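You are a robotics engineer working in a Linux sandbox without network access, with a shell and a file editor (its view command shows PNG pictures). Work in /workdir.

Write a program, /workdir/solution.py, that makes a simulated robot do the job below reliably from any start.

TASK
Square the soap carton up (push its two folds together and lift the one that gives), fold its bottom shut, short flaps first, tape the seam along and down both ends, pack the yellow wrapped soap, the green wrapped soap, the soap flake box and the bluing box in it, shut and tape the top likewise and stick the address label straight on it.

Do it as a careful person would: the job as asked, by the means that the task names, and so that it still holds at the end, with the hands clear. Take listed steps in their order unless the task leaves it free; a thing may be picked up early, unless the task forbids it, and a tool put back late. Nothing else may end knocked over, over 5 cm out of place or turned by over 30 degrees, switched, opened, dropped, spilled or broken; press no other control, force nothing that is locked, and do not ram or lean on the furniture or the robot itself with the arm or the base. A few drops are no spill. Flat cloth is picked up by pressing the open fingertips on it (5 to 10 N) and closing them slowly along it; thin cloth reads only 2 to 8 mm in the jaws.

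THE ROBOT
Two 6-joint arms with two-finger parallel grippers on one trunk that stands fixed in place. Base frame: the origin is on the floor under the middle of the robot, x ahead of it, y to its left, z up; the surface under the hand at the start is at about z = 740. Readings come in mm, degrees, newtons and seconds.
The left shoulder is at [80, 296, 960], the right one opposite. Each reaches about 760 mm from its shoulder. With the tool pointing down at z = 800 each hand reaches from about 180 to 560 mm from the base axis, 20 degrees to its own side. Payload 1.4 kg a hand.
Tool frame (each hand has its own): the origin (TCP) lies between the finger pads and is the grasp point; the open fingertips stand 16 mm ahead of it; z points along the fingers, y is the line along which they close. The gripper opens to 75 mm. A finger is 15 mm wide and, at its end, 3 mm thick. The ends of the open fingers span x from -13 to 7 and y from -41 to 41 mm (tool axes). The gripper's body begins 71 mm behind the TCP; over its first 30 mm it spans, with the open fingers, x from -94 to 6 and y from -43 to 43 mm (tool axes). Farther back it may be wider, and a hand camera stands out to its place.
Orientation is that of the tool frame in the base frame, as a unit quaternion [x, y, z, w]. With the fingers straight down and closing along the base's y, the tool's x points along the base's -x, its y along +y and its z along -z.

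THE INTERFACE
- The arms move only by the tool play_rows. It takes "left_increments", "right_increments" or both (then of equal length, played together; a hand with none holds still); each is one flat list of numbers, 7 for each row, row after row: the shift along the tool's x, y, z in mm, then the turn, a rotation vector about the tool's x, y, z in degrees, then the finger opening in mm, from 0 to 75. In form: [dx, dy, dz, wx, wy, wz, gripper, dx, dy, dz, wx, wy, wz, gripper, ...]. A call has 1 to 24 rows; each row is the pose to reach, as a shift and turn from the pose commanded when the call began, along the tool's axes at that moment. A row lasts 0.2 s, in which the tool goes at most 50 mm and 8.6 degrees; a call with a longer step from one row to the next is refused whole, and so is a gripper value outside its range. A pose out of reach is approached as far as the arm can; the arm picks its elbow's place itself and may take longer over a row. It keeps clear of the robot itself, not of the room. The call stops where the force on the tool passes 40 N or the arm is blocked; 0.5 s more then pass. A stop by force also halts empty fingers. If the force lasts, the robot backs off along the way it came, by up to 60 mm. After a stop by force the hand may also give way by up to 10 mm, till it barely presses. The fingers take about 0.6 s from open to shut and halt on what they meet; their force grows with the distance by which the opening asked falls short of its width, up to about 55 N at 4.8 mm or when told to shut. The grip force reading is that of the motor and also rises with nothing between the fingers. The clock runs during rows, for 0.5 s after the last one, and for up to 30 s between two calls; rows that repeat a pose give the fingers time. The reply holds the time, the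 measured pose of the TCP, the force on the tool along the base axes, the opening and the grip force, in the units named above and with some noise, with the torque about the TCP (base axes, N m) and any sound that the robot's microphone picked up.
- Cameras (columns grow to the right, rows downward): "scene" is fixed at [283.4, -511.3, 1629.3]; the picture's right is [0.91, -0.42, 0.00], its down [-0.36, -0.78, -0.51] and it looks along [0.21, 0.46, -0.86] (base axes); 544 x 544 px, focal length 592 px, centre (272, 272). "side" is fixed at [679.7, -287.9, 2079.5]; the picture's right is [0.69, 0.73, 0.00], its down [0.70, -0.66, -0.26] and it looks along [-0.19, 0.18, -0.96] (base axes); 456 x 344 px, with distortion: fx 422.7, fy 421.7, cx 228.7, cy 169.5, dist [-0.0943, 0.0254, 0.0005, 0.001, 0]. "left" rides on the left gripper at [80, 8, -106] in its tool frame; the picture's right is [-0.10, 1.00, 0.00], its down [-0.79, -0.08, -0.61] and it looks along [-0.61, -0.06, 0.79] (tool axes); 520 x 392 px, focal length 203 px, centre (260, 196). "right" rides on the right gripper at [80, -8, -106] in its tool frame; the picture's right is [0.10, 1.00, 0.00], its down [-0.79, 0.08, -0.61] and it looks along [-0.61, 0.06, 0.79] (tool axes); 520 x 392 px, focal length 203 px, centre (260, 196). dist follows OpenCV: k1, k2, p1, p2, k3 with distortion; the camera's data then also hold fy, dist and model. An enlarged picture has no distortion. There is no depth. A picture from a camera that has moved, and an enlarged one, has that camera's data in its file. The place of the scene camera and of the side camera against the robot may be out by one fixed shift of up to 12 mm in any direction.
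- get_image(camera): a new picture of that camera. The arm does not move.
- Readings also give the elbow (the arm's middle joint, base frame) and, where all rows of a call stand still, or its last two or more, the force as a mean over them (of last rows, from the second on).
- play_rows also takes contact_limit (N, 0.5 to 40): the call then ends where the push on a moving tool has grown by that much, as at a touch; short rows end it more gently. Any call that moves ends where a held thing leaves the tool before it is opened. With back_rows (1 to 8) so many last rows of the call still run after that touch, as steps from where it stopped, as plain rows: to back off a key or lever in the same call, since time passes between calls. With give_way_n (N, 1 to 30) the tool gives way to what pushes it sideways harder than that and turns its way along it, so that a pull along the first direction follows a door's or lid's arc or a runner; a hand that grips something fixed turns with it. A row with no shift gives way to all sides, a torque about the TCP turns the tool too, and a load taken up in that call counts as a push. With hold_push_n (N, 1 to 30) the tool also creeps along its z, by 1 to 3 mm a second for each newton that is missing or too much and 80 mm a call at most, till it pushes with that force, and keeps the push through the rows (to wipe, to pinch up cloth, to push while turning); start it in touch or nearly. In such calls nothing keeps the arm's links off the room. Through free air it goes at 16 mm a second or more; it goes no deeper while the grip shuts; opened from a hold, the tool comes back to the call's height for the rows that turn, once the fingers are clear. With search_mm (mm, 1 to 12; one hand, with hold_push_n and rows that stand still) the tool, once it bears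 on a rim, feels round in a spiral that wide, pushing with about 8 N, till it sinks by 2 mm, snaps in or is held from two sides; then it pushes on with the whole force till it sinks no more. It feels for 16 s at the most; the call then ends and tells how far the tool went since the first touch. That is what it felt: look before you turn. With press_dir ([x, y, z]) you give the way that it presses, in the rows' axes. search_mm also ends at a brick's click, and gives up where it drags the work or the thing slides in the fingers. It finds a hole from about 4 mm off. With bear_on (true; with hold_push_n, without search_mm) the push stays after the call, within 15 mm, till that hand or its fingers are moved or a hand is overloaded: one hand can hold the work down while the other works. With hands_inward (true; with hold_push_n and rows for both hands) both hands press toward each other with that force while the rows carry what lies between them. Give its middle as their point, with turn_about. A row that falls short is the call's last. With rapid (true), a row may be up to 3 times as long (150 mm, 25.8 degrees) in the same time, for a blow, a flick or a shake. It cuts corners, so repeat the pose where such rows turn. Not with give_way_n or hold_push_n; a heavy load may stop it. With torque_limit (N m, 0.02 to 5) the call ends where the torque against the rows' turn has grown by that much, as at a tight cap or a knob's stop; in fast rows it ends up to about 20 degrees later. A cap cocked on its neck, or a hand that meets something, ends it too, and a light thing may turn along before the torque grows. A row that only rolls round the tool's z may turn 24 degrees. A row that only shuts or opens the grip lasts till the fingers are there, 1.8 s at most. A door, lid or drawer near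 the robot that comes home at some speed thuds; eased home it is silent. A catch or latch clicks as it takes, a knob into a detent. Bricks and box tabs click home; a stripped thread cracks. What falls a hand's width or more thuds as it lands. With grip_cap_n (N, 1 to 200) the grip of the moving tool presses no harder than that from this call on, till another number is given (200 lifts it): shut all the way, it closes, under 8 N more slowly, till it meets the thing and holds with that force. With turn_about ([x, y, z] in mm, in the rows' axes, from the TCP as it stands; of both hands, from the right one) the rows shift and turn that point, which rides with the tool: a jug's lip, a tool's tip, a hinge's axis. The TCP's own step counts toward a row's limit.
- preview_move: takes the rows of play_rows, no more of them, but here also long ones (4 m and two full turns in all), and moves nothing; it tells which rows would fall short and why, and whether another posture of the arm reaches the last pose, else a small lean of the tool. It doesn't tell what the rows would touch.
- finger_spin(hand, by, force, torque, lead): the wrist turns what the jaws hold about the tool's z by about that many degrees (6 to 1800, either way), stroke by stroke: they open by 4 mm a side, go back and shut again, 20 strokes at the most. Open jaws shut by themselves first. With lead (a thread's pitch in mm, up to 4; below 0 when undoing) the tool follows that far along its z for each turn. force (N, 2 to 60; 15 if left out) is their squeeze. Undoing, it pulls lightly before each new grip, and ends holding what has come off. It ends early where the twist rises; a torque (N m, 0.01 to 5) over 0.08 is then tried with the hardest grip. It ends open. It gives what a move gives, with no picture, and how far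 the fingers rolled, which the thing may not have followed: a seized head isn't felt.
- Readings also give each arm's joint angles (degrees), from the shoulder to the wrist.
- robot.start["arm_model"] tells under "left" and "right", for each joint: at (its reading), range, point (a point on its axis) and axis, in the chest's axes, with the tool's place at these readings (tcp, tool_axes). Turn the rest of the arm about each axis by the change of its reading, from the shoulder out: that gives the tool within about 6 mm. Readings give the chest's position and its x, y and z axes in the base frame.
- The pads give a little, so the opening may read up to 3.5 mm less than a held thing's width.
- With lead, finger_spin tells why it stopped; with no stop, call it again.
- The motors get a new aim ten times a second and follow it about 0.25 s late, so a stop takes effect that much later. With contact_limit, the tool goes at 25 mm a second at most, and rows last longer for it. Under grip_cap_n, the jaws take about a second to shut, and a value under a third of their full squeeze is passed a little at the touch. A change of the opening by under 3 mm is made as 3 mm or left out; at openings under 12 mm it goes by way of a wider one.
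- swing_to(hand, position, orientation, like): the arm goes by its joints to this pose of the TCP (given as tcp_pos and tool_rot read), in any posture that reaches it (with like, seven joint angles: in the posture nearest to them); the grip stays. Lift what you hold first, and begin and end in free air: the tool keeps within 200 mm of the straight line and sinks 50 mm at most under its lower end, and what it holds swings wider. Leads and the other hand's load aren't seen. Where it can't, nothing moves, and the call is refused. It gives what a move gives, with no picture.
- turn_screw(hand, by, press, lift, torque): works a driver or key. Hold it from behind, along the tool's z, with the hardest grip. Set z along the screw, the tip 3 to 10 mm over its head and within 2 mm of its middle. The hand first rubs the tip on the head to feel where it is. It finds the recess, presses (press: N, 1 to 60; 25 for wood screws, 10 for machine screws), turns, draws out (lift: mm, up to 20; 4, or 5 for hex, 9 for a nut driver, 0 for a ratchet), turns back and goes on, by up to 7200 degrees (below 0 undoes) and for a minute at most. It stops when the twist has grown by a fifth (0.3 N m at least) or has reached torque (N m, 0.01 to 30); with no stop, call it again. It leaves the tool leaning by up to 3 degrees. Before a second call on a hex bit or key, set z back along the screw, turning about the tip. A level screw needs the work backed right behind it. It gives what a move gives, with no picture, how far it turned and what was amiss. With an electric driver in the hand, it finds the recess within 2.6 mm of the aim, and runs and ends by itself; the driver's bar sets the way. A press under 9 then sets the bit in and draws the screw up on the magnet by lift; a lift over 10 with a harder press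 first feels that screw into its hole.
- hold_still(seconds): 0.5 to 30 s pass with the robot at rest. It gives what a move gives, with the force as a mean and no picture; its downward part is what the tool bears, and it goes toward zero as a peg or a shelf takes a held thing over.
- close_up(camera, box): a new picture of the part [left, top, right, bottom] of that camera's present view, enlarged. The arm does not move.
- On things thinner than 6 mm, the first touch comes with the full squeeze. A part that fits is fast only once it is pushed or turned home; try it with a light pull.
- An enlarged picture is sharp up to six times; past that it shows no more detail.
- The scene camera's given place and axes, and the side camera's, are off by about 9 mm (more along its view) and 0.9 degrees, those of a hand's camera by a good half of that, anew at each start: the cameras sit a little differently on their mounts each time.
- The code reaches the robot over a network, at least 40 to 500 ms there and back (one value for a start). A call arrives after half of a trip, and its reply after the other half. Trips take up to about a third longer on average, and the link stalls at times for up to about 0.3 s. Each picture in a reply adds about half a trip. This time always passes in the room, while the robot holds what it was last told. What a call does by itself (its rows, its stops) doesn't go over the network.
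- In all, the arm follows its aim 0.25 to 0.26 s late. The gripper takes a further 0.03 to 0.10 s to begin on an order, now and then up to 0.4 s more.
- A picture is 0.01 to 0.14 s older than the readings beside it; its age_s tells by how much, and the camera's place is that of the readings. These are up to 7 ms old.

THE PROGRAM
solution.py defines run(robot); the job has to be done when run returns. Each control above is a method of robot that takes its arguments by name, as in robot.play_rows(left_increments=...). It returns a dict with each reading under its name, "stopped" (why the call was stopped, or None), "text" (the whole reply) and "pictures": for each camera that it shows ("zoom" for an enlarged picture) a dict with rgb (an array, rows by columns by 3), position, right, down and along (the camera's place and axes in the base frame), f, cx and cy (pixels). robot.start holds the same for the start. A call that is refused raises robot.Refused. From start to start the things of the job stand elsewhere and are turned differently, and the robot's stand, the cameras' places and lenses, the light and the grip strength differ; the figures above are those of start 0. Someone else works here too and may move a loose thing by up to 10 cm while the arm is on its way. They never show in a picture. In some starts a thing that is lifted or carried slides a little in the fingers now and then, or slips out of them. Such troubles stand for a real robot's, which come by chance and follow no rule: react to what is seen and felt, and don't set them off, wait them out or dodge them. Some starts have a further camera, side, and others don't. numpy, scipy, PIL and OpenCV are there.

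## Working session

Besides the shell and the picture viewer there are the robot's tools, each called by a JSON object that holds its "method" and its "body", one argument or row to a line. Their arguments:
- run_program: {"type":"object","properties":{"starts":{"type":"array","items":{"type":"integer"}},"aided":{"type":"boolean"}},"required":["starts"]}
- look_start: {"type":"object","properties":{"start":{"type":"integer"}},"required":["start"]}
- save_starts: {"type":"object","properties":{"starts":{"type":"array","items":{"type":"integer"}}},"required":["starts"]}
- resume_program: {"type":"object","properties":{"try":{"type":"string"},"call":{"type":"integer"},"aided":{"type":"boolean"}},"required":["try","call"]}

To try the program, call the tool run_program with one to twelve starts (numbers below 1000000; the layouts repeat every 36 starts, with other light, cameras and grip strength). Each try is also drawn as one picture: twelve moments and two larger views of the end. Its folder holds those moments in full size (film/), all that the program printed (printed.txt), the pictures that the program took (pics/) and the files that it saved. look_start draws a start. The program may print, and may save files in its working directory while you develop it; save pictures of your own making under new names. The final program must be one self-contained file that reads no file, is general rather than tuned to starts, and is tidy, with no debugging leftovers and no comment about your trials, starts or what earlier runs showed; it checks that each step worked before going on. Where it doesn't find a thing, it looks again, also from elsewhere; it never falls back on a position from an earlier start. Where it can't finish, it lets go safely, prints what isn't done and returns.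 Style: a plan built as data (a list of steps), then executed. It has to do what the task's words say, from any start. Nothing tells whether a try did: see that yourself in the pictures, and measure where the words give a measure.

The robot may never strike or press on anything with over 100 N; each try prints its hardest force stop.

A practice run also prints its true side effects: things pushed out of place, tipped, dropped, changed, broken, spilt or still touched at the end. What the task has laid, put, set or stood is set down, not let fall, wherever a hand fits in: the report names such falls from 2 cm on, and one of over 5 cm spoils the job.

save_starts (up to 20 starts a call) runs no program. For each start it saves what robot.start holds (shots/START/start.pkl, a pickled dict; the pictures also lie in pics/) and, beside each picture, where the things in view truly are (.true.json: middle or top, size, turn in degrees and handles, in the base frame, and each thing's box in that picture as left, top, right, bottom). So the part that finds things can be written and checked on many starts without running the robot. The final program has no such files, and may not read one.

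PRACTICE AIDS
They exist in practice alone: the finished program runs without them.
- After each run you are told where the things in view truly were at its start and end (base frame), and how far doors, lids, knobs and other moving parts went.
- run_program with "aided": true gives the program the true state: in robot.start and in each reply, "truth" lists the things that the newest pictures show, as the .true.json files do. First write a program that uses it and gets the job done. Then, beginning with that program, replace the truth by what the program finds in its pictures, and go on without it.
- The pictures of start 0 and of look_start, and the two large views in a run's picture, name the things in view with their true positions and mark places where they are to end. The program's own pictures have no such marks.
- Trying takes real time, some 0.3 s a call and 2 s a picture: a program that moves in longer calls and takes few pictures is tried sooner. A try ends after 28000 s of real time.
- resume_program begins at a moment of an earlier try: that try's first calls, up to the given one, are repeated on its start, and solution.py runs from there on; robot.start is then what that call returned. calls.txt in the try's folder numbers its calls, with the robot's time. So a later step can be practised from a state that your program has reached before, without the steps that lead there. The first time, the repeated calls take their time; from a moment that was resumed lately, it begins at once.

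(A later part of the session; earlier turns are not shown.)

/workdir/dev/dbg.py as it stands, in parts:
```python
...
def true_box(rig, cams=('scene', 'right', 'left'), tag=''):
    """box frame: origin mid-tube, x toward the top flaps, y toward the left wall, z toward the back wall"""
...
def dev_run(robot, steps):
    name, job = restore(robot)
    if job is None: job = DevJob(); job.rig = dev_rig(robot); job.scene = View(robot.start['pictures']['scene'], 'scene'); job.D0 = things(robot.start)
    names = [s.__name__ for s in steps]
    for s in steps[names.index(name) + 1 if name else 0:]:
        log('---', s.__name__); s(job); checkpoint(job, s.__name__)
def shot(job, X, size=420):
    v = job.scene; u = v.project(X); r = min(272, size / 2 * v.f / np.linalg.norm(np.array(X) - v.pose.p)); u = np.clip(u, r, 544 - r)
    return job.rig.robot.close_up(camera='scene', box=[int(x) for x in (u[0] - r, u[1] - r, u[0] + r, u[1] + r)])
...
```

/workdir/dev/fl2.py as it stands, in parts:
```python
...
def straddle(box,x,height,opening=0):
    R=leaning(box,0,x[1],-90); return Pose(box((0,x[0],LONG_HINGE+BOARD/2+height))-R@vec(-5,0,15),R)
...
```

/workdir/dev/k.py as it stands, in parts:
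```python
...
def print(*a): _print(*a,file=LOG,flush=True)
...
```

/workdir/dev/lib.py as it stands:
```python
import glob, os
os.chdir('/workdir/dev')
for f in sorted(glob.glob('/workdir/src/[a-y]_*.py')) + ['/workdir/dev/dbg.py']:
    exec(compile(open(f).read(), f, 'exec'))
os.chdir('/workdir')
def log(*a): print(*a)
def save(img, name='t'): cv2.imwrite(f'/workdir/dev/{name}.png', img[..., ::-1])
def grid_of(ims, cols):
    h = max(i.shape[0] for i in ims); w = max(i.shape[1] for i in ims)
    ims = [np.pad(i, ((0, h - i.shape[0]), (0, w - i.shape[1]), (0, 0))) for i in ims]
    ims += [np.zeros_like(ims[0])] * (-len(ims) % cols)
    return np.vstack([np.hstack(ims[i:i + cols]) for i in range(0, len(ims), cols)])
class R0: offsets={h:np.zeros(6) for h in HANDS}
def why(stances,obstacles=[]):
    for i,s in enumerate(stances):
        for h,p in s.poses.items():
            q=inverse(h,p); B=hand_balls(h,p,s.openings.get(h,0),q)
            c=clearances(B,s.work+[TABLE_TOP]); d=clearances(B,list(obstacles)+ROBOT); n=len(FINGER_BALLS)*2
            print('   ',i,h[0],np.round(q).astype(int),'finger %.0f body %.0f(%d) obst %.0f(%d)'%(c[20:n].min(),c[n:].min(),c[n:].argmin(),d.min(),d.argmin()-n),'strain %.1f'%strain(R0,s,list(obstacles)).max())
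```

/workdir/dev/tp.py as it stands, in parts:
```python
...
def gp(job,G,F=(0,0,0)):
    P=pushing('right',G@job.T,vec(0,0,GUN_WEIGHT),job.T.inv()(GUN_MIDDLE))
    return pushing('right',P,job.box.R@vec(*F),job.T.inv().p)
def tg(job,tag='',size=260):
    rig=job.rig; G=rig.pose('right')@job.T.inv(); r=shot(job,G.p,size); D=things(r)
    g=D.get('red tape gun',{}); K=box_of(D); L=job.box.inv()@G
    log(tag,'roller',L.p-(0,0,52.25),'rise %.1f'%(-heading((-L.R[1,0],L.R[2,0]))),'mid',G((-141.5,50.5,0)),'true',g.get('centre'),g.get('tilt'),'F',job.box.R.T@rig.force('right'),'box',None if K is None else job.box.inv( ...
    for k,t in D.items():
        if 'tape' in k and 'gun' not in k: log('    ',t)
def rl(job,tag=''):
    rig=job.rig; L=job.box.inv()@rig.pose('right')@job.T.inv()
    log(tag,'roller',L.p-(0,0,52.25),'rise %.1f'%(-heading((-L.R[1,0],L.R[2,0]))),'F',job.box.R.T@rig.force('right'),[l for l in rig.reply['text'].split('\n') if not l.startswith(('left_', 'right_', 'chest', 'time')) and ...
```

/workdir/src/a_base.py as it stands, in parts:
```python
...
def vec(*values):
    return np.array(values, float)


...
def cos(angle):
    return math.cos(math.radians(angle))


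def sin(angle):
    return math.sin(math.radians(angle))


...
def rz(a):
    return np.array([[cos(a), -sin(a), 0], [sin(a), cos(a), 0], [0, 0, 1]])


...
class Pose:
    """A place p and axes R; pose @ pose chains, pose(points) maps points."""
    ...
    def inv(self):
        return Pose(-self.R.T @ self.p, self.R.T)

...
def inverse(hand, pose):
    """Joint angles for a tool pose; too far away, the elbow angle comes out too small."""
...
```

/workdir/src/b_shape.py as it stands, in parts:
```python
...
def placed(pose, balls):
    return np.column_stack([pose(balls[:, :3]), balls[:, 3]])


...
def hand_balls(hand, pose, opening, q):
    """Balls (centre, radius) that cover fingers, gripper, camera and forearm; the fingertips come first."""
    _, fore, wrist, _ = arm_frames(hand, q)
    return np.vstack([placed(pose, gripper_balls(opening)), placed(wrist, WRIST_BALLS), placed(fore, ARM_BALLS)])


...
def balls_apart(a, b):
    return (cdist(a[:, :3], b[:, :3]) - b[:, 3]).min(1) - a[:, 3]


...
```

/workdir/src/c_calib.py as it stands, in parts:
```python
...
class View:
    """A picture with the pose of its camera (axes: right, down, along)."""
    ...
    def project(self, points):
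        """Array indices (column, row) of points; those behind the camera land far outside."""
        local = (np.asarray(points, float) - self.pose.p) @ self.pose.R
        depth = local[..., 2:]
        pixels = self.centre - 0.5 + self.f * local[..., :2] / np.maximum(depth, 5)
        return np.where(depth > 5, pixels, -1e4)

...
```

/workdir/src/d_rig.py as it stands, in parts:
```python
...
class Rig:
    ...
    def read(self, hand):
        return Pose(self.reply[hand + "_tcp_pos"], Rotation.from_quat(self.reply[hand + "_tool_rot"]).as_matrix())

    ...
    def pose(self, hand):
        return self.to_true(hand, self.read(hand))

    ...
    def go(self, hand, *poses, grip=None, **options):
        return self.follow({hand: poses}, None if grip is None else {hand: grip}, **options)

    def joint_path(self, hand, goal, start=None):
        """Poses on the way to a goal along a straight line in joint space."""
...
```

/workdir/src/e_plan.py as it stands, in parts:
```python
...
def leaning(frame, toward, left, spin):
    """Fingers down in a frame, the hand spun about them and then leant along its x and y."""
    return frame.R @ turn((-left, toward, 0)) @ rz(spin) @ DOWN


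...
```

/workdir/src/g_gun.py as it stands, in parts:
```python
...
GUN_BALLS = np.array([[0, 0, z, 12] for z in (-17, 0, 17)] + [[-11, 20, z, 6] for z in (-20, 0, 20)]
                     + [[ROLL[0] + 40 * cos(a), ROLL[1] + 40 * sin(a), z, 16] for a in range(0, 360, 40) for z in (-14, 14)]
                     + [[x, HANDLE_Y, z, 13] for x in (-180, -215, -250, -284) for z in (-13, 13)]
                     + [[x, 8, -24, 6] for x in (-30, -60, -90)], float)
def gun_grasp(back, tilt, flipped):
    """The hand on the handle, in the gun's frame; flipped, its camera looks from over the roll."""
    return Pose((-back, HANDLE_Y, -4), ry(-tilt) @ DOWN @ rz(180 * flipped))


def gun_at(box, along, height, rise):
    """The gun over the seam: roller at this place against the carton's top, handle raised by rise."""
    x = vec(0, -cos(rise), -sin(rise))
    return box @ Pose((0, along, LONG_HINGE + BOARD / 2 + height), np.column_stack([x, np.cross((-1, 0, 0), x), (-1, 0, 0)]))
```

```bash
cd /workdir && ./last 3 600 zoom 3
```

```text
16:42:11
runs/043_start0
RESTORED s_start /workdir/dev/ck/259.00_360_403.pkl 1.1
--- s_probe
rise 60 roller [  0.3 -64.9  12.4] rise 59.6 F [1.9 1.5 0. ] []
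rise 64 roller [ -0.4 -64.4  12.1] rise 63.3 F [ 2.1  0.8 -0.8] []
rise 68 roller [ -0.5 -61.1  12.1] rise 67.1 F [ 0.6 -0.1 -2.4] ['heard: rip']
rise 72 roller [ -0.1 -57.9  12. ] rise 71.3 F [-1.8  1.7 -2.6] []
rise 76 roller [ -0.2 -54.6  12. ] rise 75.3 F [-2.5  1.2 -2. ] []
rise 80 roller [  1.5 -51.   11.8] rise 79.2 F [-3.  -0.3 -0.9] []
rise 84 roller [  2.1 -48.1  11.8] rise 83.2 F [-3.1  0.  -1.5] []
rise 88 roller [  2.3 -44.   11.9] rise 87.5 F [-1.6  1.8 -0.8] []
rise 92 roller [  2.  -40.8  12. ] rise 91.7 F [-0.5  2.7 -0.8] []
rise 96 roller [  1.6 -37.1  12.1] rise 95.7 F [-0.5  2.1  0.1] ['heard: rip']
rise 100 roller [  1.7 -33.3  11.8] rise 99.6 F [-0.1  0.1  1.5] []
cut roller [  1.7 -33.3  11.8] rise 99.6 mid [ 438.7 -268.5 1071.2] true [434.1, -269.2, 1071.0] 91 F [-0.1  0.1  1.5] box [-0.4 -0.2  0. ] {'bbf': 89.9, 'fbf': 90.3, 'lbf': 90.1, 'rbf': 90.1} []
lifted roller [ -0.7 -29.7  36.1] rise 55.2 F [-1.8 -2.3 -6.2] []
STOP ['right hand out of reach, approached as far as the arm can: row 8 (row 8: the arm would meet the other arm; short by 7.0 mm and 1.0 degrees)', 'the left forearm leant on something, up to 5 N']
again roller [ 4.8 -7.6 17.7] rise 57.8 F [ 0.3 -2.2  3.1] ['right hand out of reach, approached as far as the arm can: row 8 (row 8: the arm would meet the other arm; short by 7.0 mm and 1.0 degrees)', 'the left forearm
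STOP ['right hand out of reach, approached as far as the arm can: row 3 (row 3: the arm would meet the other arm; short by 5.0 mm and 1.0 degrees)', 'the left forearm leant on something, up to 6 N']
h 20 roller [  0.5 -11.8  20.3] rise 56.5 F [-3.4 -5.9 -4.6] ['right hand out of reach, approached as far as the arm can: row 3 (row 3: the arm would meet the other arm; short by 5.0 mm and 1.0 degrees)', 'the left forea
h 35 roller [ -1.9 -10.7  46.4] rise 52.8 F [ -3.1 -10.8  -8.1] ['the left forearm leant on something, up to 8 N']
h 55 roller [-11.2 -14.3  53.9] rise 51.0 F [ -3.2  -9.3 -10.3] ['the left forearm leant on something, up to 8 N']
lifted roller [-11.2 -14.3  53.9] rise 51.0 mid [ 386.4 -136.3 1123.8] true [381.8, -138.7, 1124.0] 89 F [ -3.2  -9.3 -10.3] box [ 0. -0.  0.] {'bbf': 90.0, 'fbf': 90.3, 'lbf': 90.0, 'rbf': 90.0} ['the left forearm leant
air rise 70 roller [ 2.  21.5 54.6] rise 68.4 F [-0.6  0.8 -6.2] ['the left forearm leant on something, up to 9 N']
air rise 85 roller [11.2 23.8 60.3] rise 83.8 F [ 1.   1.7 -6. ] []
air rise 100 roller [ 9.  23.8 60.4] rise 98.8 F [ 0.4  0.8 -1. ] []
air rise 115 roller [ 9.4 23.3 61.5] rise 113.3 F [ 1.3  0.4 -1.4] []
air roller [ 9.4 23.3 61.5] rise 113.3 mid [ 447.7 -235.7 1099.6] true [443.8, -237.1, 1098.0] 91 F [ 1.3  0.4 -1.4] box [ 1.1 -0.   0. ] {'bbf': 90.0, 'fbf': 90.3, 'lbf': 90.0, 'rbf': 90.0} []
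CHECKPOINT s_probe t=294.30
```

View /workdir/dev/t.png

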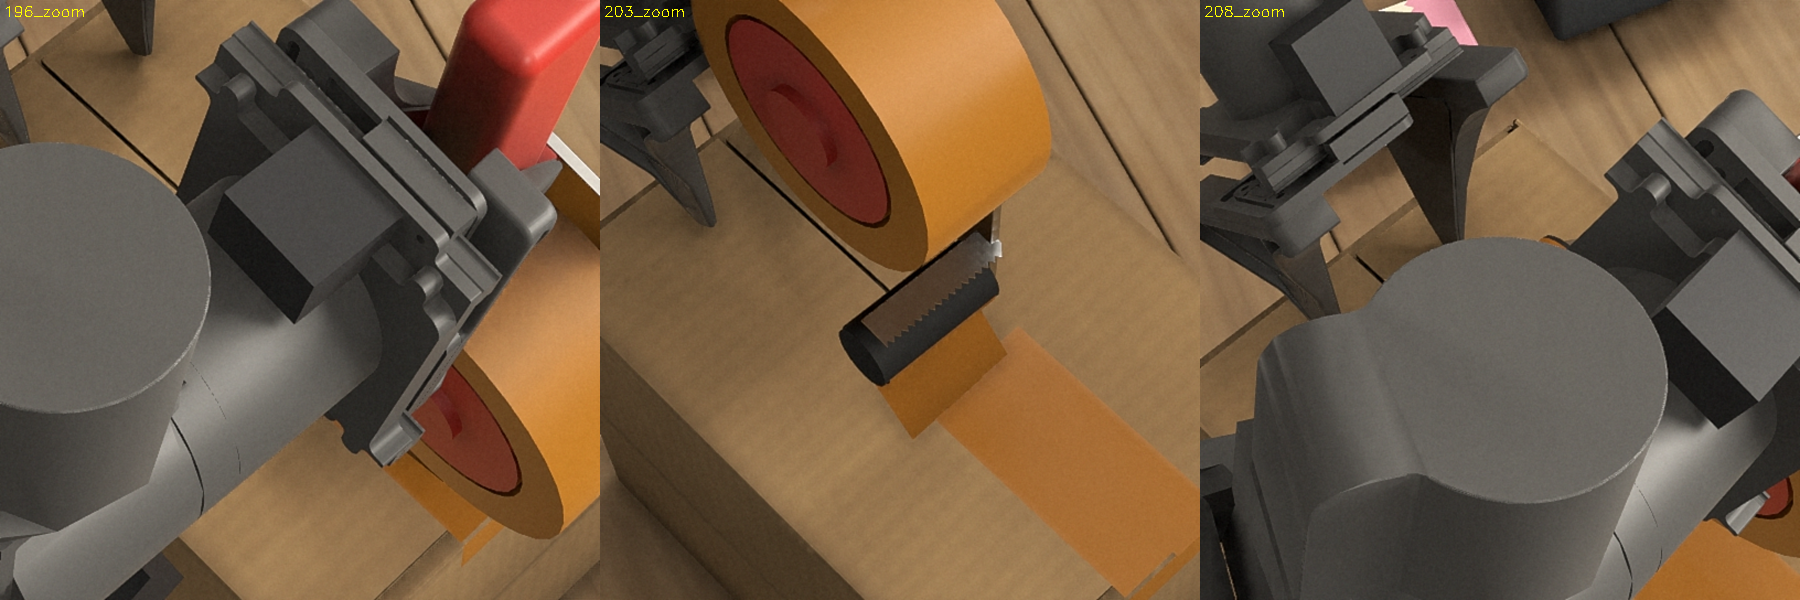

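```bash
cd /workdir
cat > dev/e31.py <<'EOF'
def s_start(job): pass
def s_mid(job):
    rig=job.rig; box=job.box; A=lambda y,h,r,F=(0,0,0): gp(job,gun_at(box,y,h-3,r),F)
    rig.go('right',A(-60,12,70,(0,0,-5)),A(-30,12,90,(0,0,-5)),A(10,12,95,(0,0,-5)),step=12); rl(job,'mid')
    rig.go('left',straddle(box,job.sx,15),straddle(box,job.sx+(70,0),30),step=20)
    rig.go('left',*rig.joint_path('left',Pose(box((0,380,-30)),leaning(box,0,35,-90))),rest=1); tg(job,'left away',300)
def s_end(job):
    rig=job.rig; box=job.box; A=lambda y,h,r,F=(0,0,0): gp(job,gun_at(box,y,h-3,r),F)
    look=lambda: rig.look('left',(140,60,380,240))
    for y,r in ((60,70),(100,50),(118,45)):
        rig.go('right',A(y,12,r,(0,0,-5)),step=12); rl(job,y)
    true_box(rig)
    rig.go('right',A(130,12,40,(0,0,-1)),A(175,12,35),step=10); rl(job,'out'); look(); true_box(rig)
    rig.go('right',*[A(123.5+53*cos(a),-53*sin(a),35) for a in (0,25,50,68)],step=10); rl(job,'down'); look(); true_box(rig)
    rig.go('right',A(135,-50,35),step=4); rl(job,'touch'); look(); true_box(rig)
    for r in (42,49,56,63,70,77):
        rig.go('right',A(138,-50,r),step=10); rl(job,r)
        if 'snap' in rig.reply['text']: break
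    rig.go('right',A(170,-30,r),A(170,80,r),step=15); rl(job,'off'); look(); true_box(rig); shot(job,box.p+vec(0,0,50),350)
def run(robot): dev_run(robot,[s_start,s_mid,s_end])
EOF
./mk dev/fl2.py dev/tp.py dev/e31.py; cat > /tmp/t.py <<'EOF'
exec(open('/workdir/dev/lib.py').read())
box=Pose((403,-168,876),rz(19.5)); T=gun_grasp(178,10,1)
for L in (straddle(box,(92,38),0),Pose(box((0,380,-30)),leaning(box,0,35,-90))):
  ql=inverse('left',L); bl=hand_balls('left',L,55,ql); print(L.p,ql)
  for y,h,r in ((-30,12,90),(10,12,95),(30,12,100),(60,12,70),(118,12,45),(176,12,35),(135,-50,35),(135,-50,75),(170,80,75)):
    G=gun_at(box,y,h,r); q=inverse('right',G@T); br=np.vstack([hand_balls('right',G@T,22,q),placed(G,GUN_BALLS)])
    print(y,h,r,q,balls_apart(br,bl).min().round())
EOF
python3 /tmp/t.py
```

```text
16:43:28Traceback (most recent call last):
  File "/tmp/t.py", line 3, in <module>
    for L in (straddle(box,(92,38),0),Pose(box((0,380,-30)),leaning(box,0,35,-90))):
              ^^^^^^^^
NameError: name 'straddle' is not defined
```

```bash
cd /workdir && cat dev/lib.py; sed -i '1a exec(open("/workdir/dev/fl2.py").read())' /tmp/t.py; python3 /tmp/t.py
```

```text
import glob, os
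os.chdir('/workdir/dev')
for f in sorted(glob.glob('/workdir/src/[a-y]_*.py')) + ['/workdir/dev/dbg.py']:
    exec(compile(open(f).read(), f, 'exec'))
os.chdir('/workdir')
def log(*a): print(*a)
def save(img, name='t'): cv2.imwrite(f'/workdir/dev/{name}.png', img[..., ::-1])
def grid_of(ims, cols):
    h = max(i.shape[0] for i in ims); w = max(i.shape[1] for i in ims)
    ims = [np.pad(i, ((0, h - i.shape[0]), (0, w - i.shape[1]), (0, 0))) for i in ims]
    ims += [np.zeros_like(ims[0])] * (-len(ims) % cols)
    return np.vstack([np.hstack(ims[i:i + cols]) for i in range(0, len(ims), cols)])
class R0: offsets={h:np.zeros(6) for h in HANDS}
def why(stances,obstacles=[]):
    for i,s in enumerate(stances):
        for h,p in s.poses.items():
            q=inverse(h,p); B=hand_balls(h,p,s.openings.get(h,0),q)
            c=clearances(B,s.work+[TABLE_TOP]); d=clearances(B,list(obstacles)+ROBOT); n=len(FINGER_BALLS)*2
            print('   ',i,h[0],np.round(q).astype(int),'finger %.0f body %.0f(%d) obst %.0f(%d)'%(c[20:n].min(),c[n:].min(),c[n:].argmin(),d.min(),d.argmin()-n),'strain %.1f'%strain(R0,s,list(obstacles)).max())
[367.9 -68.9 937. ] [ 46.9  23.8  90.5  30.1  75.7 -19. ]
-30 12 90 [  4.9 -27.6 129.2  -1.2  75.6  -2.6] 95.0
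10 12 95 [  9.6 -28.6 130.6  -1.9  79.3   3.2] 63.0
30 12 100 [  9.2 -28.6 132.   -3.4  78.2   8.1] 48.0
60 12 70 [ 49.  -21.7 126.2  -3.4 122.4 -14.2] -11.0
118 12 45 [ 71.9   3.6 114.7 -14.6 148.8 -33.7] -35.0
176 12 35 [ 79.3  21.2  99.5 -15.8 157.4 -41.5] -13.0
135 -50 35 [ 76.3  20.2 117.1 -34.  154.5 -43.3] -13.0
135 -50 75 [ 58.6 -12.3 132.7 -17.6 131.   -6.7] -28.0
170 80 75 [ 63.8  -8.1  99.1  13.  136.   -5.1] -32.0
[276.2 190.2 846. ] [ 15.3 -11.3 149.5  20.   61.9 -49.7]
-30 12 90 [  4.9 -27.6 129.2  -1.2  75.6  -2.6] 350.0
10 12 95 [  9.6 -28.6 130.6  -1.9  79.3   3.2] 310.0
30 12 100 [  9.2 -28.6 132.   -3.4  78.2   8.1] 291.0
60 12 70 [ 49.  -21.7 126.2  -3.4 122.4 -14.2] 258.0
118 12 45 [ 71.9   3.6 114.7 -14.6 148.8 -33.7] 113.0
176 12 35 [ 79.3  21.2  99.5 -15.8 157.4 -41.5] 22.0
135 -50 35 [ 76.3  20.2 117.1 -34.  154.5 -43.3] 36.0
135 -50 75 [ 58.6 -12.3 132.7 -17.6 131.   -6.7] 178.0
170 80 75 [ 63.8  -8.1  99.1  13.  136.   -5.1] 165.0
```

```bash
cd /workdir && sed -i 's/box((0,380,-30))/box((30,410,-30))/; s/A(175,12,35)/A(175,12,40)/; s/sin(a),35)/sin(a),40)/; s/A(135,-50,35)/A(135,-50,40)/; s/(42,49,56,63,70,77)/(46,52,58,64,70,77)/' dev/e31.py && ./mk dev/fl2.py dev/tp.py dev/e31.py
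```

```text
16:43:47
```

{"method": "resume_program", "body": {
  "try": "042_start0",
  "call": 143,
  "aided": true
}}

```text
start 0: the program ran to its end; ended at 302 s after 29 calls; force stops 0; side effects: parcel gun is still touched; picture: runs/044_start0/film.png
truly, at the start (base frame, mm): soap carton middle [400.0, -65.0, 742.0], turned -90.0 degrees; wrapped soap middle [345.0, 318.0, 759.0], turned -5.0 degrees; soap carton inside top [355.0, -65.0, 828.0], turned -90.0 degrees; wrapped soap middle [252.0, 228.0, 759.0], turned -19.0 degrees; soap flake box middle [425.0, 140.0, 759.0], turned 0.0 degrees; bluing box middle [449.0, 272.0, 756.0], turned -96.0 degrees; address label middle [545.0, 195.0, 815.0], turned -90.0 degrees; soap carton left bottom flap middle [310.0, -30.0, 749.0], turned to 0.0 degrees (shut 90.0, open 0.0); soap carton front bottom flap middle [306.0, -65.0, 742.0], turned to 0.0 degrees (shut 90.0, open 0.0); soap carton left wall middle [400.0, -30.0, 749.0], turned to 2.0 degrees (shut 90.0, open 0.0); soap carton left top flap middle [490.0, -30.0, 749.0], turned to 0.0 degrees (shut 90.0, open 0.0); soap carton back bottom flap middle [306.0, -235.0, 752.0], turned to 0.0 degrees (shut 90.0, open 0.0); soap carton front top flap middle [494.0, -65.0, 742.0], turned to 0.0 degrees (shut 90.0, open 0.0); soap carton back wall middle [400.0, -235.0, 752.0], turned to 178.0 degrees (shut 90.0, open 0.0); soap carton right bottom flap middle [310.0, -270.0, 745.0], turned to -0.0 degrees (shut 90.0, open 0.0); label feeder middle [571.0, 195.0, 777.0], turned -90.0 degrees
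truly, at the end (base frame, mm): soap carton middle [314.0, -205.0, 876.0], turned -70.0 degrees; wrapped soap middle [345.0, 318.0, 759.0], turned -5.0 degrees; soap carton inside top [396.0, -175.0, 921.0], turned -70.0 degrees; wrapped soap middle [252.0, 228.0, 759.0], turned -19.0 degrees; soap flake box middle [425.0, 140.0, 759.0], turned 0.0 degrees; bluing box middle [449.0, 272.0, 756.0], turned -96.0 degrees; address label middle [545.0, 195.0, 815.0], turned -90.0 degrees; red tape gun middle [340.0, -21.0, 1153.0], turned -61.0 degrees; soap carton left bottom flap middle [369.0, -102.0, 923.0], turned to 89.9 degrees (shut 90.0, open 0.0); label feeder middle [571.0, 195.0, 777.0], turned -90.0 degrees; soap carton left wall middle [355.0, -62.0, 876.0], turned to 89.1 degrees (shut 90.0, open 0.0); soap carton left top flap middle [355.0, -62.0, 787.0], turned to -0.0 degrees (shut 90.0, open 0.0); soap carton back bottom flap middle [438.0, -163.0, 927.0], turned to 89.9 degrees (shut 90.0, open 0.0); soap carton front bottom flap middle [355.0, -190.0, 927.0], turned to 90.2 degrees (shut 90.0, open 0.0); soap carton back wall middle [478.0, -148.0, 876.0], turned to 90.9 degrees (shut 90.0, open 0.0); soap carton right bottom flap middle [423.0, -250.0, 923.0], turned to 89.9 degrees (shut 90.0, open 0.0)
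truly, parts that move: soap carton left bottom flap turns from 90 (shut) to 0 (open) degrees: 0 at the start, 0 to 90.1 on the way, 89.9 at the end; soap carton front bottom flap turns from 90 (shut) to 0 (open) degrees: 0 at the start, 0 to 90.3 on the way, 90.2 at the end; soap carton left wall turns from 90 (shut) to 0 (open) degrees: 2 at the start, 2 to 89.1 on the way, 89.1 at the end; soap carton left top flap turns from 90 (shut) to 0 (open) degrees: 0 at the start, 0 to 0 on the way, -0 at the end; soap carton back bottom flap turns from 90 (shut) to 0 (open) degrees: 0 at the start, 0 to 89.9 on the way, 89.9 at the end; soap carton front top flap turns from 90 (shut) to 0 (open) degrees: 0 at the start, 0 to 0.9 on the way, 0.9 at the end; soap carton back wall turns from 90 (shut) to 0 (open) degrees: 178 at the start, 90.9 to 178 on the way, 90.9 at the end; soap carton right bottom flap turns from 90 (shut) to 0 (open) degrees: -0 at the start, -0 to 90.1 on the way, 89.9 at the end
```

```bash
cd /workdir && ./last 3 600 zoom 6; grep hold runs/044_start0/calls.txt | tail -2
```

```text
16:46:07
runs/044_start0
RESTORED s_start /workdir/dev/ck/259.00_360_403.pkl 1.1
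--- s_mid
mid roller [ 1.3  5.4 11.1] rise 94.4 F [ 1.2 -1.9  0.5] ['heard: rip']
left away roller [ 0.9  6.9 11.3] rise 94.6 mid [ 421.  -219.8 1076.5] true [416.6, -221.4, 1077.0] 91 F [ 0.1 -1.2  3.7] box [ 0.1 -0.1  0. ] {'bbf': 89.9, 'fbf': 90.3, 'lbf': 90.1, 'rbf': 90.1} []
CHECKPOINT s_mid t=270.20
--- s_end
60 roller [ 1.2 55.9 12.9] rise 69.6 F [-1.9 -2.5 -2.1] ['heard: rip']
100 roller [-2.5 90.8 13.3] rise 48.8 F [-2.4 -5.  -0.1] ['heard: rip, rip']
118 roller [ -2.9 108.7  13.1] rise 43.8 F [-2.9 -4.8  1. ] ['heard: rip']
  BOX  [ 402.8 -168.3  876. ] top [   0.    0. -100.] left [-33.  94.   0.] walls 89.1 {'bbf': 89.9, 'fbf': 90.2, 'lbf': 90.0, 'rbf': 90.0}
out roller [  0.6 177.    9.5] rise 41.0 F [-2.3 -3.8 -5.3] []
  BOX  [ 402.8 -168.3  876. ] top [   0.    0. -100.] left [-33.  94.   0.] walls 89.1 {'bbf': 89.9, 'fbf': 90.2, 'lbf': 90.0, 'rbf': 90.0}
down roller [  1.3 145.8 -52.4] rise 40.3 F [ 3.5  6.  -3.8] []
  BOX  [ 402.8 -168.3  876. ] top [   0.    0. -100.] left [-33.  94.   0.] walls 89.1 {'bbf': 89.9, 'fbf': 90.2, 'lbf': 90.0, 'rbf': 90.0}
touch roller [  0.7 136.7 -53.6] rise 40.2 F [ 2.7  6.4 -4.1] []
  BOX  [ 402.8 -168.3  876. ] top [   0.    0. -100.] left [-33.  94.   0.] walls 89.1 {'bbf': 89.9, 'fbf': 90.2, 'lbf': 90.0, 'rbf': 90.0}
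46 roller [  2.  141.9 -52.2] rise 46.8 F [ 2.6  4.1 -4.4] []
52 roller [  2.3 142.4 -51.8] rise 52.5 F [ 2.2  4.1 -4.3] []
58 roller [  3.4 142.  -50.3] rise 58.7 F [ 1.9  3.5 -4.3] []
64 roller [  3.9 144.3 -49.8] rise 65.0 F [ 3.1  4.7 -2.5] []
70 roller [  5.9 147.8 -45.5] rise 71.8 F [ 3.3  3.9 -1.5] []
77 roller [  9.3 149.3 -42.8] rise 79.0 F [ 2.6  2.6 -2.6] []
off roller [  3.9 173.   80. ] rise 77.9 F [-1.5 -3.9 -6.5] ['heard: snap']
  BOX  [ 406.  -176.1  876. ] top [   0.    0. -100.] left [-34.  94.   0.] walls 89.1 {'bbf': 89.9, 'fbf': 90.2, 'lbf': 89.9, 'rbf': 89.9}
CHECKPOINT s_end t=302.00
148 270.2 s hold_still
172 302.0 s hold_still
```

View /workdir/dev/t.png

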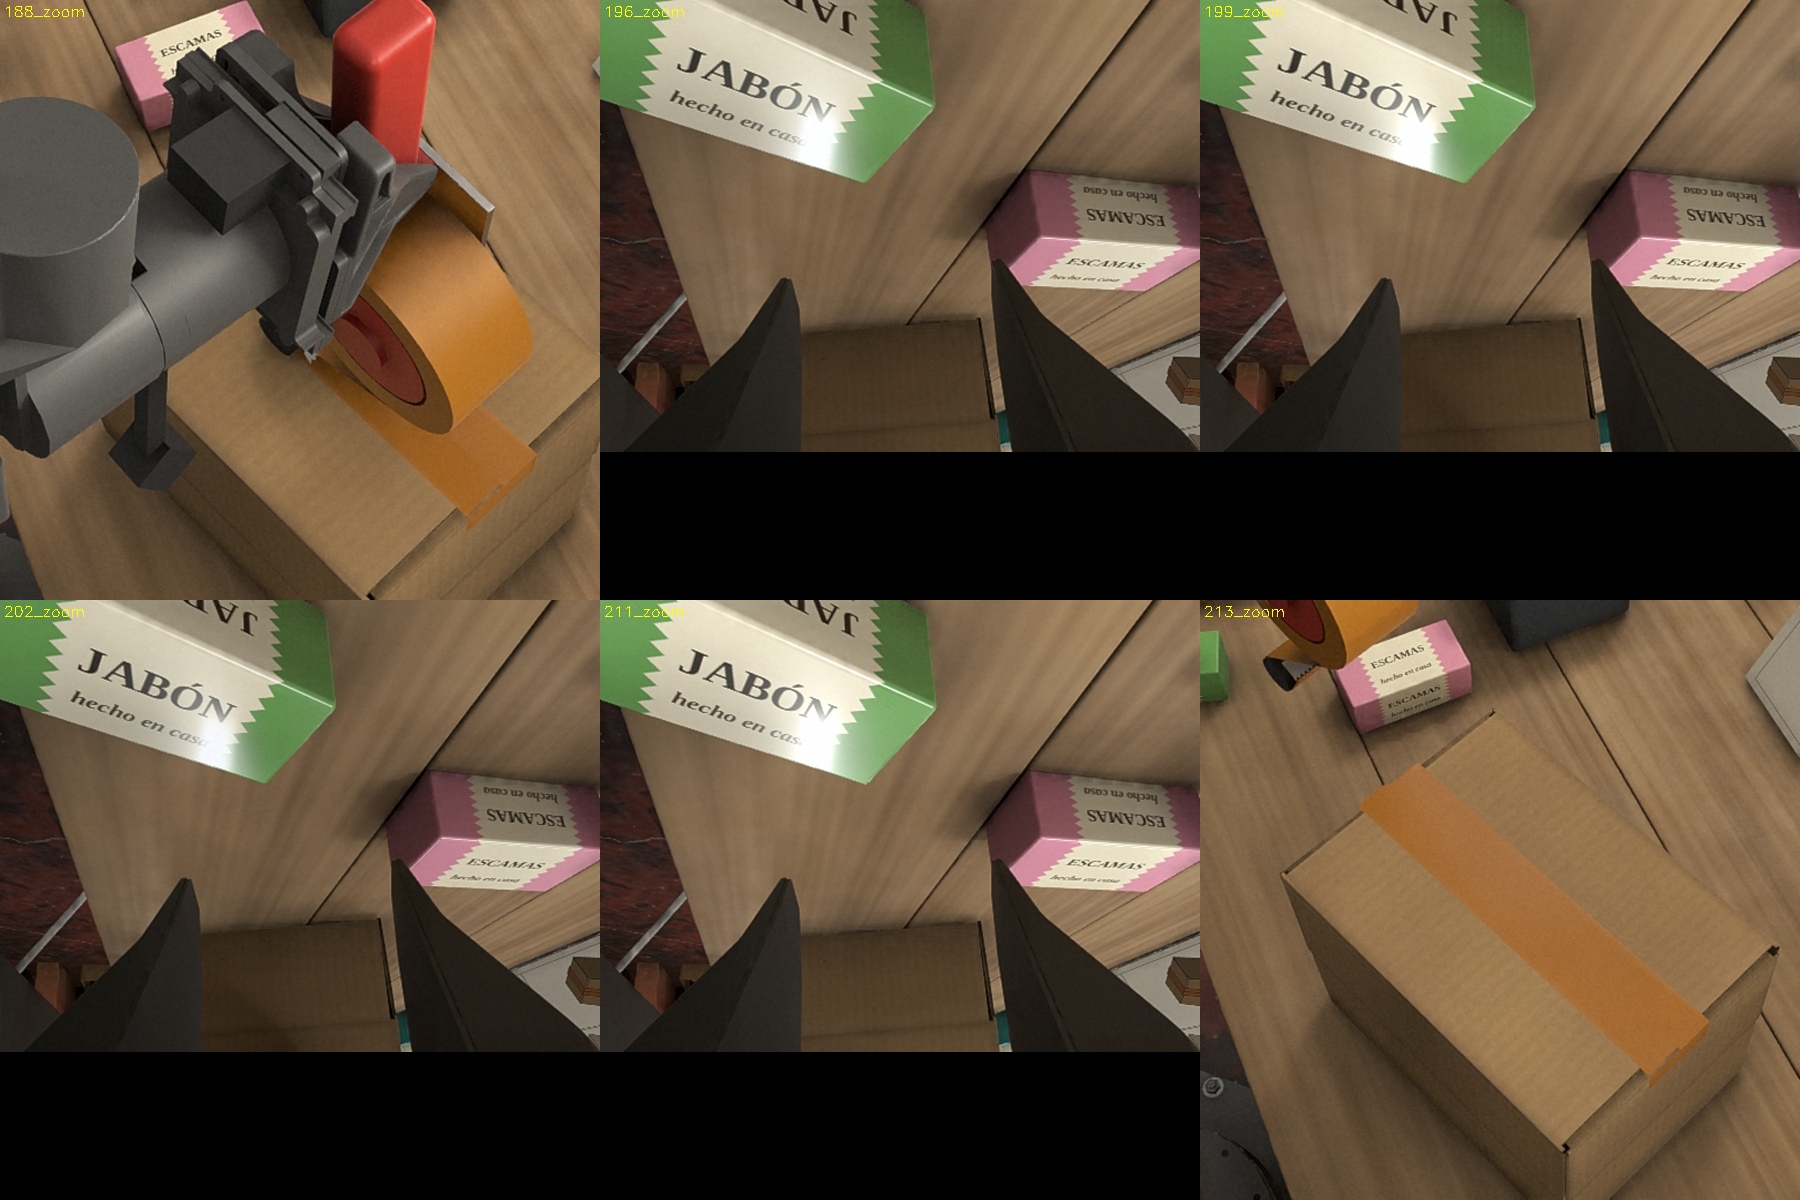

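```bash
cd /workdir && cat >> dev/tp.py <<'EOF'
def spy(job,X,size=200,cam='left'):
    rig=job.rig; v=View(dict(rgb=np.zeros((392,520,3),np.uint8),position=(0,0,0),right=(1,0,0),down=(0,1,0),along=(0,0,1),f=203,cx=260,cy=196),cam); v.pose=rig.pose(cam)@rig.mounts[cam]
    u=v.project(X); r=min(190,size/2*203/np.linalg.norm(X-v.pose.p)); u=np.clip(u,r,(520-r,392-r)); return rig.look(cam,(u[0]-r,u[1]-r,u[0]+r,u[1]+r))
EOF
cat > dev/e32.py <<'EOF'
def s_end(job): pass
def s_see(job):
    rig=job.rig; box=job.box; A=lambda y,h,r,F=(0,0,0): gp(job,gun_at(box,y,h-3,r),F)
    rig.go('right',A(60,90,90),step=25)
    rig.go('left',*rig.joint_path('left',Pose(box((30,230,-30)),leaning(box,0,10,-90))),rest=1); rig.look('left'); spy(job,box((0,123,20)),160); spy(job,(rig.pose('right')@job.T.inv()).p,120)
def run(robot): dev_run(robot,[s_end,s_see])
EOF
./mk dev/fl2.py dev/tp.py dev/e32.py; sed -n 1,60p src/c_calib.py
```

```text
16:46:31

# ---------------------------------------------------------------- pictures

class View:
    """A picture with the pose of its camera (axes: right, down, along)."""

    def __init__(self, picture, camera, pose=None):
        self.rgb, self.camera = picture["rgb"], camera
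        self.f, self.centre = picture["f"], vec(picture["cx"], picture["cy"])
        axes = np.column_stack([picture[k] for k in ("right", "down", "along")])
        self.told = Pose(picture["position"], Rotation.from_matrix(axes).as_matrix())
        self.pose = pose or self.told
        self.free = np.ones(self.rgb.shape[:2], np.uint8)

    def project(self, points):
        """Array indices (column, row) of points; those behind the camera land far outside."""
        local = (np.asarray(points, float) - self.pose.p) @ self.pose.R
        depth = local[..., 2:]
        pixels = self.centre - 0.5 + self.f * local[..., :2] / np.maximum(depth, 5)
        return np.where(depth > 5, pixels, -1e4)

    def rays(self, pixels):
        flat = (np.asarray(pixels, float) + 0.5 - self.centre) / self.f
        return np.concatenate([flat, np.ones_like(flat[..., :1])], -1) @ self.pose.R.T

    def on_level(self, pixels, z):
        rays = self.rays(pixels)
        return self.pose.p + rays * (z - self.pose.p[2]) / np.minimum(rays[..., 2:], -1e-3)

    def sample(self, image, points, smooth=cv2.INTER_LINEAR):
        """Values of an image of this view at a two-dimensional array of points."""
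        pixels = np.clip(self.project(points), -1e4, 1e4).astype(np.float32)
        return cv2.remap(image, pixels[..., 0], pixels[..., 1], smooth)

    def sees(self, points):
        return self.sample(self.free, points, cv2.INTER_NEAREST) > 0


def level_grid(xs, ys, z):
    x, y = np.meshgrid(xs, ys, indexing="ij")
    return np.stack([x, y, np.full_like(x, z)], -1)


# ---------------------------------------------------------------- self-calibration

FINGERTIPS = np.array([[7, -39.8, 15.7], [7, 39.8, 15.7]])
GRIPPER_OUTLINE = ([[85, 290], [120, 225], [192, 155], [224, 160], [224, 290]],
                   [[296, 290], [296, 160], [328, 155], [400, 225], [445, 290]],
                   [[85, 258], [445, 258], [440, 340], [410, 392], [110, 392], [85, 340]])


def find_fingertips(views):
    """Pixels of both open fingertips: they are the part that is colourless in every view."""
    colour = np.percentile([v.rgb[140:230].astype(np.float32) @ vec(1.5, 0, -1) for v in views], 70, axis=0)
    colour = cv2.resize(colour.astype(np.float32), None, fx=4, fy=4, interpolation=cv2.INTER_CUBIC)
    tips = []
    for first, last in ((170, 245), (275, 350)):
        part = colour[:, 4 * first:4 * last]
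        dark = part < (np.percentile(part[-80:], 15) + np.median(part[:80])) / 2
        labels = cv2.connectedComponents(dark.astype(np.uint8))[1]
```

{"method": "resume_program", "body": {
  "try": "044_start0",
  "call": 172,
  "aided": true
}}

```text
start 0: the program ran to its end; ended at 310 s after 6 calls; force stops 0; side effects: parcel gun is still touched; picture: runs/045_start0/film.png
truly, at the start (base frame, mm): soap carton middle [400.0, -65.0, 742.0], turned -90.0 degrees; wrapped soap middle [345.0, 318.0, 759.0], turned -5.0 degrees; soap carton inside top [355.0, -65.0, 828.0], turned -90.0 degrees; wrapped soap middle [252.0, 228.0, 759.0], turned -19.0 degrees; soap flake box middle [425.0, 140.0, 759.0], turned 0.0 degrees; bluing box middle [449.0, 272.0, 756.0], turned -96.0 degrees; address label middle [545.0, 195.0, 815.0], turned -90.0 degrees; soap carton left bottom flap middle [310.0, -30.0, 749.0], turned to 0.0 degrees (shut 90.0, open 0.0); soap carton front bottom flap middle [306.0, -65.0, 742.0], turned to 0.0 degrees (shut 90.0, open 0.0); soap carton left wall middle [400.0, -30.0, 749.0], turned to 2.0 degrees (shut 90.0, open 0.0); soap carton left top flap middle [490.0, -30.0, 749.0], turned to 0.0 degrees (shut 90.0, open 0.0); soap carton back bottom flap middle [306.0, -235.0, 752.0], turned to 0.0 degrees (shut 90.0, open 0.0); soap carton front top flap middle [494.0, -65.0, 742.0], turned to 0.0 degrees (shut 90.0, open 0.0); soap carton back wall middle [400.0, -235.0, 752.0], turned to 178.0 degrees (shut 90.0, open 0.0); soap carton right bottom flap middle [310.0, -270.0, 745.0], turned to -0.0 degrees (shut 90.0, open 0.0); label feeder middle [571.0, 195.0, 777.0], turned -90.0 degrees
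truly, at the end (base frame, mm): soap carton middle [311.0, -197.0, 876.0], turned -71.0 degrees; wrapped soap middle [345.0, 318.0, 759.0], turned -5.0 degrees; soap carton inside top [393.0, -169.0, 921.0], turned -71.0 degrees; wrapped soap middle [252.0, 228.0, 759.0], turned -19.0 degrees; soap flake box middle [425.0, 140.0, 759.0], turned 0.0 degrees; bluing box middle [449.0, 272.0, 756.0], turned -96.0 degrees; address label middle [545.0, 195.0, 815.0], turned -90.0 degrees; red tape gun middle [389.0, -161.0, 1163.0], turned 34.0 degrees; soap carton left wall middle [353.0, -55.0, 876.0], turned to 89.1 degrees (shut 90.0, open 0.0); soap carton left top flap middle [353.0, -55.0, 787.0], turned to -0.0 degrees (shut 90.0, open 0.0); soap carton left bottom flap middle [367.0, -96.0, 923.0], turned to 89.9 degrees (shut 90.0, open 0.0); soap carton back wall middle [476.0, -142.0, 876.0], turned to 90.9 degrees (shut 90.0, open 0.0); soap carton back bottom flap middle [435.0, -156.0, 927.0], turned to 89.9 degrees (shut 90.0, open 0.0); soap carton back top flap middle [474.0, -143.0, 783.0], turned to 1.8 degrees (shut 90.0, open 0.0); soap carton front bottom flap middle [352.0, -183.0, 927.0], turned to 90.2 degrees (shut 90.0, open 0.0); soap carton front top flap middle [312.0, -197.0, 783.0], turned to 0.9 degrees (shut 90.0, open 0.0)
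truly, parts that move: soap carton left bottom flap turns from 90 (shut) to 0 (open) degrees: 0 at the start, 0 to 90.1 on the way, 89.9 at the end; soap carton front bottom flap turns from 90 (shut) to 0 (open) degrees: 0 at the start, 0 to 90.3 on the way, 90.2 at the end; soap carton left wall turns from 90 (shut) to 0 (open) degrees: 2 at the start, 2 to 89.1 on the way, 89.1 at the end; soap carton left top flap turns from 90 (shut) to 0 (open) degrees: 0 at the start, 0 to 0 on the way, -0 at the end; soap carton back bottom flap turns from 90 (shut) to 0 (open) degrees: 0 at the start, 0 to 89.9 on the way, 89.9 at the end; soap carton front top flap turns from 90 (shut) to 0 (open) degrees: 0 at the start, 0 to 0.9 on the way, 0.9 at the end; soap carton back wall turns from 90 (shut) to 0 (open) degrees: 178 at the start, 90.9 to 178 on the way, 90.9 at the end; soap carton right bottom flap turns from 90 (shut) to 0 (open) degrees: -0 at the start, -0 to 90.1 on the way, 89.9 at the end
```

```bash
cd /workdir && ./last 3 600 'zoom|left' 3
```

```text
16:48:29
runs/045_start0
RESTORED s_end /workdir/dev/ck/302.00_285_351.pkl 0.1
--- s_see
CHECKPOINT s_see t=310.20
```

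View /workdir/dev/t.png

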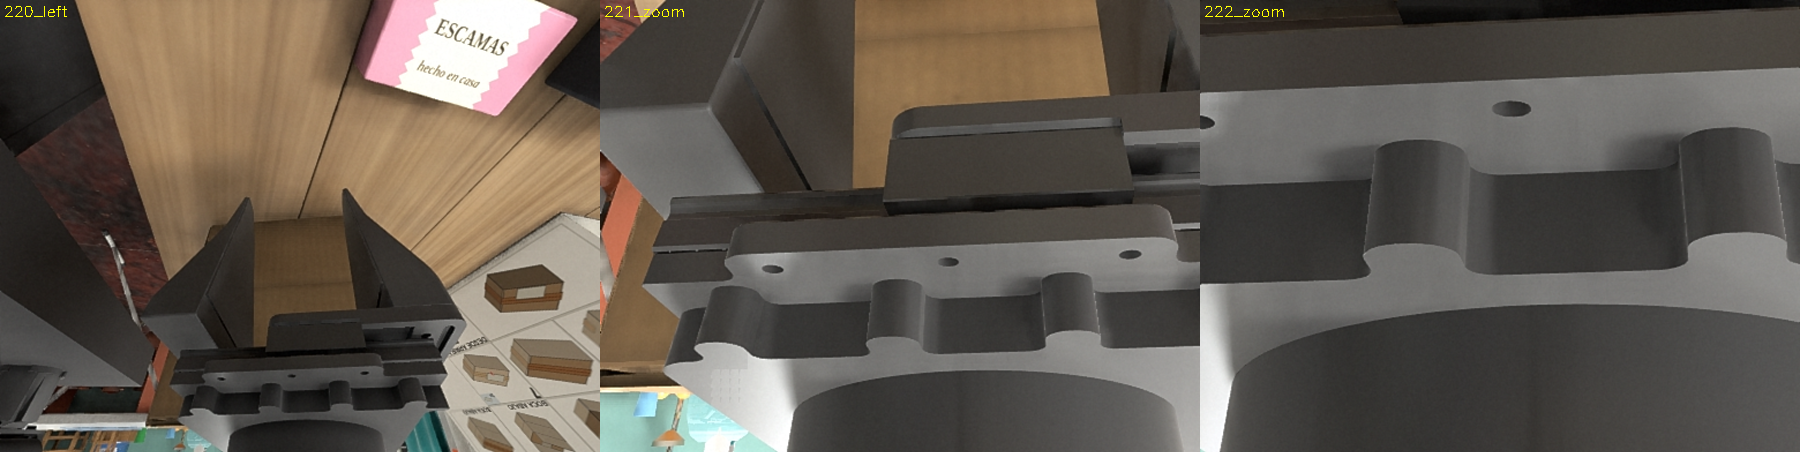

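```bash
cd /workdir && cat > dev/e32.py <<'EOF'
def s_see(job): pass
def s_see2(job):
    rig=job.rig; box=job.box
    rig.go('left',*rig.joint_path('left',Pose(box((20,215,-20)),leaning(box,0,72,-90))),rest=1); rig.look('left'); spy(job,box((0,123,20)),160); rig.robot.get_image(camera='side')
def run(robot): dev_run(robot,[s_see,s_see2])
EOF
./mk dev/fl2.py dev/tp.py dev/e32.py; grep hold runs/045_start0/calls.txt | tail -1; python3 - <<'EOF'
exec(open('/workdir/dev/lib.py').read())
box=Pose((403,-168,876),rz(19.5)); print(inverse('left',Pose(box((20,215,-20)),leaning(box,0,72,-90))))
EOF
```

```text
16:48:49
178 310.2 s hold_still
[ 26.8  18.2 151.9 -56.   48.9 -16.4]
```

{"method": "resume_program", "body": {
  "try": "045_start0",
  "call": 178,
  "aided": true
}}

```text
start 0: the program ran to its end; ended at 317 s after 5 calls; force stops 0; side effects: parcel gun is still touched; picture: runs/046_start0/film.png
truly, at the start (base frame, mm): soap carton middle [400.0, -65.0, 742.0], turned -90.0 degrees; wrapped soap middle [345.0, 318.0, 759.0], turned -5.0 degrees; soap carton inside top [355.0, -65.0, 828.0], turned -90.0 degrees; wrapped soap middle [252.0, 228.0, 759.0], turned -19.0 degrees; soap flake box middle [425.0, 140.0, 759.0], turned 0.0 degrees; bluing box middle [449.0, 272.0, 756.0], turned -96.0 degrees; address label middle [545.0, 195.0, 815.0], turned -90.0 degrees; soap carton left bottom flap middle [310.0, -30.0, 749.0], turned to 0.0 degrees (shut 90.0, open 0.0); soap carton front bottom flap middle [306.0, -65.0, 742.0], turned to 0.0 degrees (shut 90.0, open 0.0); soap carton left wall middle [400.0, -30.0, 749.0], turned to 2.0 degrees (shut 90.0, open 0.0); soap carton left top flap middle [490.0, -30.0, 749.0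], turned to 0.0 degrees (shut 90.0, open 0.0); soap carton back bottom flap middle [306.0, -235.0, 752.0], turned to 0.0 degrees (shut 90.0, open 0.0); soap carton front top flap middle [494.0, -65.0, 742.0], turned to 0.0 degrees (shut 90.0, open 0.0); soap carton back wall middle [400.0, -235.0, 752.0], turned to 178.0 degrees (shut 90.0, open 0.0); soap carton right bottom flap middle [310.0, -270.0, 745.0], turned to -0.0 degrees (shut 90.0, open 0.0); label feeder middle [571.0, 195.0, 777.0], turned -90.0 degrees
truly, at the end (base frame, mm): soap carton middle [311.0, -197.0, 876.0], turned -71.0 degrees; wrapped soap middle [345.0, 318.0, 759.0], turned -5.0 degrees; soap carton inside top [393.0, -169.0, 921.0], turned -71.0 degrees; wrapped soap middle [252.0, 228.0, 759.0], turned -19.0 degrees; soap flake box middle [425.0, 140.0, 759.0], turned 0.0 degrees; bluing box middle [449.0, 272.0, 756.0], turned -96.0 degrees; address label middle [545.0, 195.0, 815.0], turned -90.0 degrees; red tape gun middle [389.0, -161.0, 1162.0], turned 35.0 degrees; soap carton left wall middle [353.0, -55.0, 876.0], turned to 89.1 degrees (shut 90.0, open 0.0); soap carton left top flap middle [353.0, -55.0, 787.0], turned to -0.0 degrees (shut 90.0, open 0.0); soap carton left bottom flap middle [367.0, -96.0, 923.0], turned to 89.9 degrees (shut 90.0, open 0.0); soap carton back wall middle [476.0, -142.0, 876.0], turned to 90.9 degrees (shut 90.0, open 0.0); soap carton back bottom flap middle [435.0, -156.0, 927.0], turned to 89.9 degrees (shut 90.0, open 0.0); soap carton front bottom flap middle [352.0, -183.0, 927.0], turned to 90.2 degrees (shut 90.0, open 0.0); soap carton back top flap middle [474.0, -143.0, 783.0], turned to 1.8 degrees (shut 90.0, open 0.0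); soap carton front top flap middle [312.0, -197.0, 783.0], turned to 0.9 degrees (shut 90.0, open 0.0)
truly, parts that move: soap carton left bottom flap turns from 90 (shut) to 0 (open) degrees: 0 at the start, 0 to 89.9 on the way, 89.9 at the end; soap carton front bottom flap turns from 90 (shut) to 0 (open) degrees: 0 at the start, 0 to 90.2 on the way, 90.2 at the end; soap carton left wall turns from 90 (shut) to 0 (open) degrees: 2 at the start, 2 to 89.1 on the way, 89.1 at the end; soap carton left top flap turns from 90 (shut) to 0 (open) degrees: 0 at the start, 0 to 0 on the way, -0 at the end; soap carton back bottom flap turns from 90 (shut) to 0 (open) degrees: 0 at the start, 0 to 89.9 on the way, 89.9 at the end; soap carton front top flap turns from 90 (shut) to 0 (open) degrees: 0 at the start, 0 to 0.9 on the way, 0.9 at the end; soap carton back wall turns from 90 (shut) to 0 (open) degrees: 178 at the start, 90.9 to 178 on the way, 90.9 at the end; soap carton right bottom flap turns from 90 (shut) to 0 (open) degrees: -0 at the start, -0 to 89.9 on the way, 89.9 at the end
```

```bash
cd /workdir && ./last 3 600 'zoom|left|side' 3
```

```text
16:49:58
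runs/046_start0
RESTORED s_see /workdir/dev/ck/310.20_347_400.pkl 1.1
--- s_see2
CHECKPOINT s_see2 t=317.10
```

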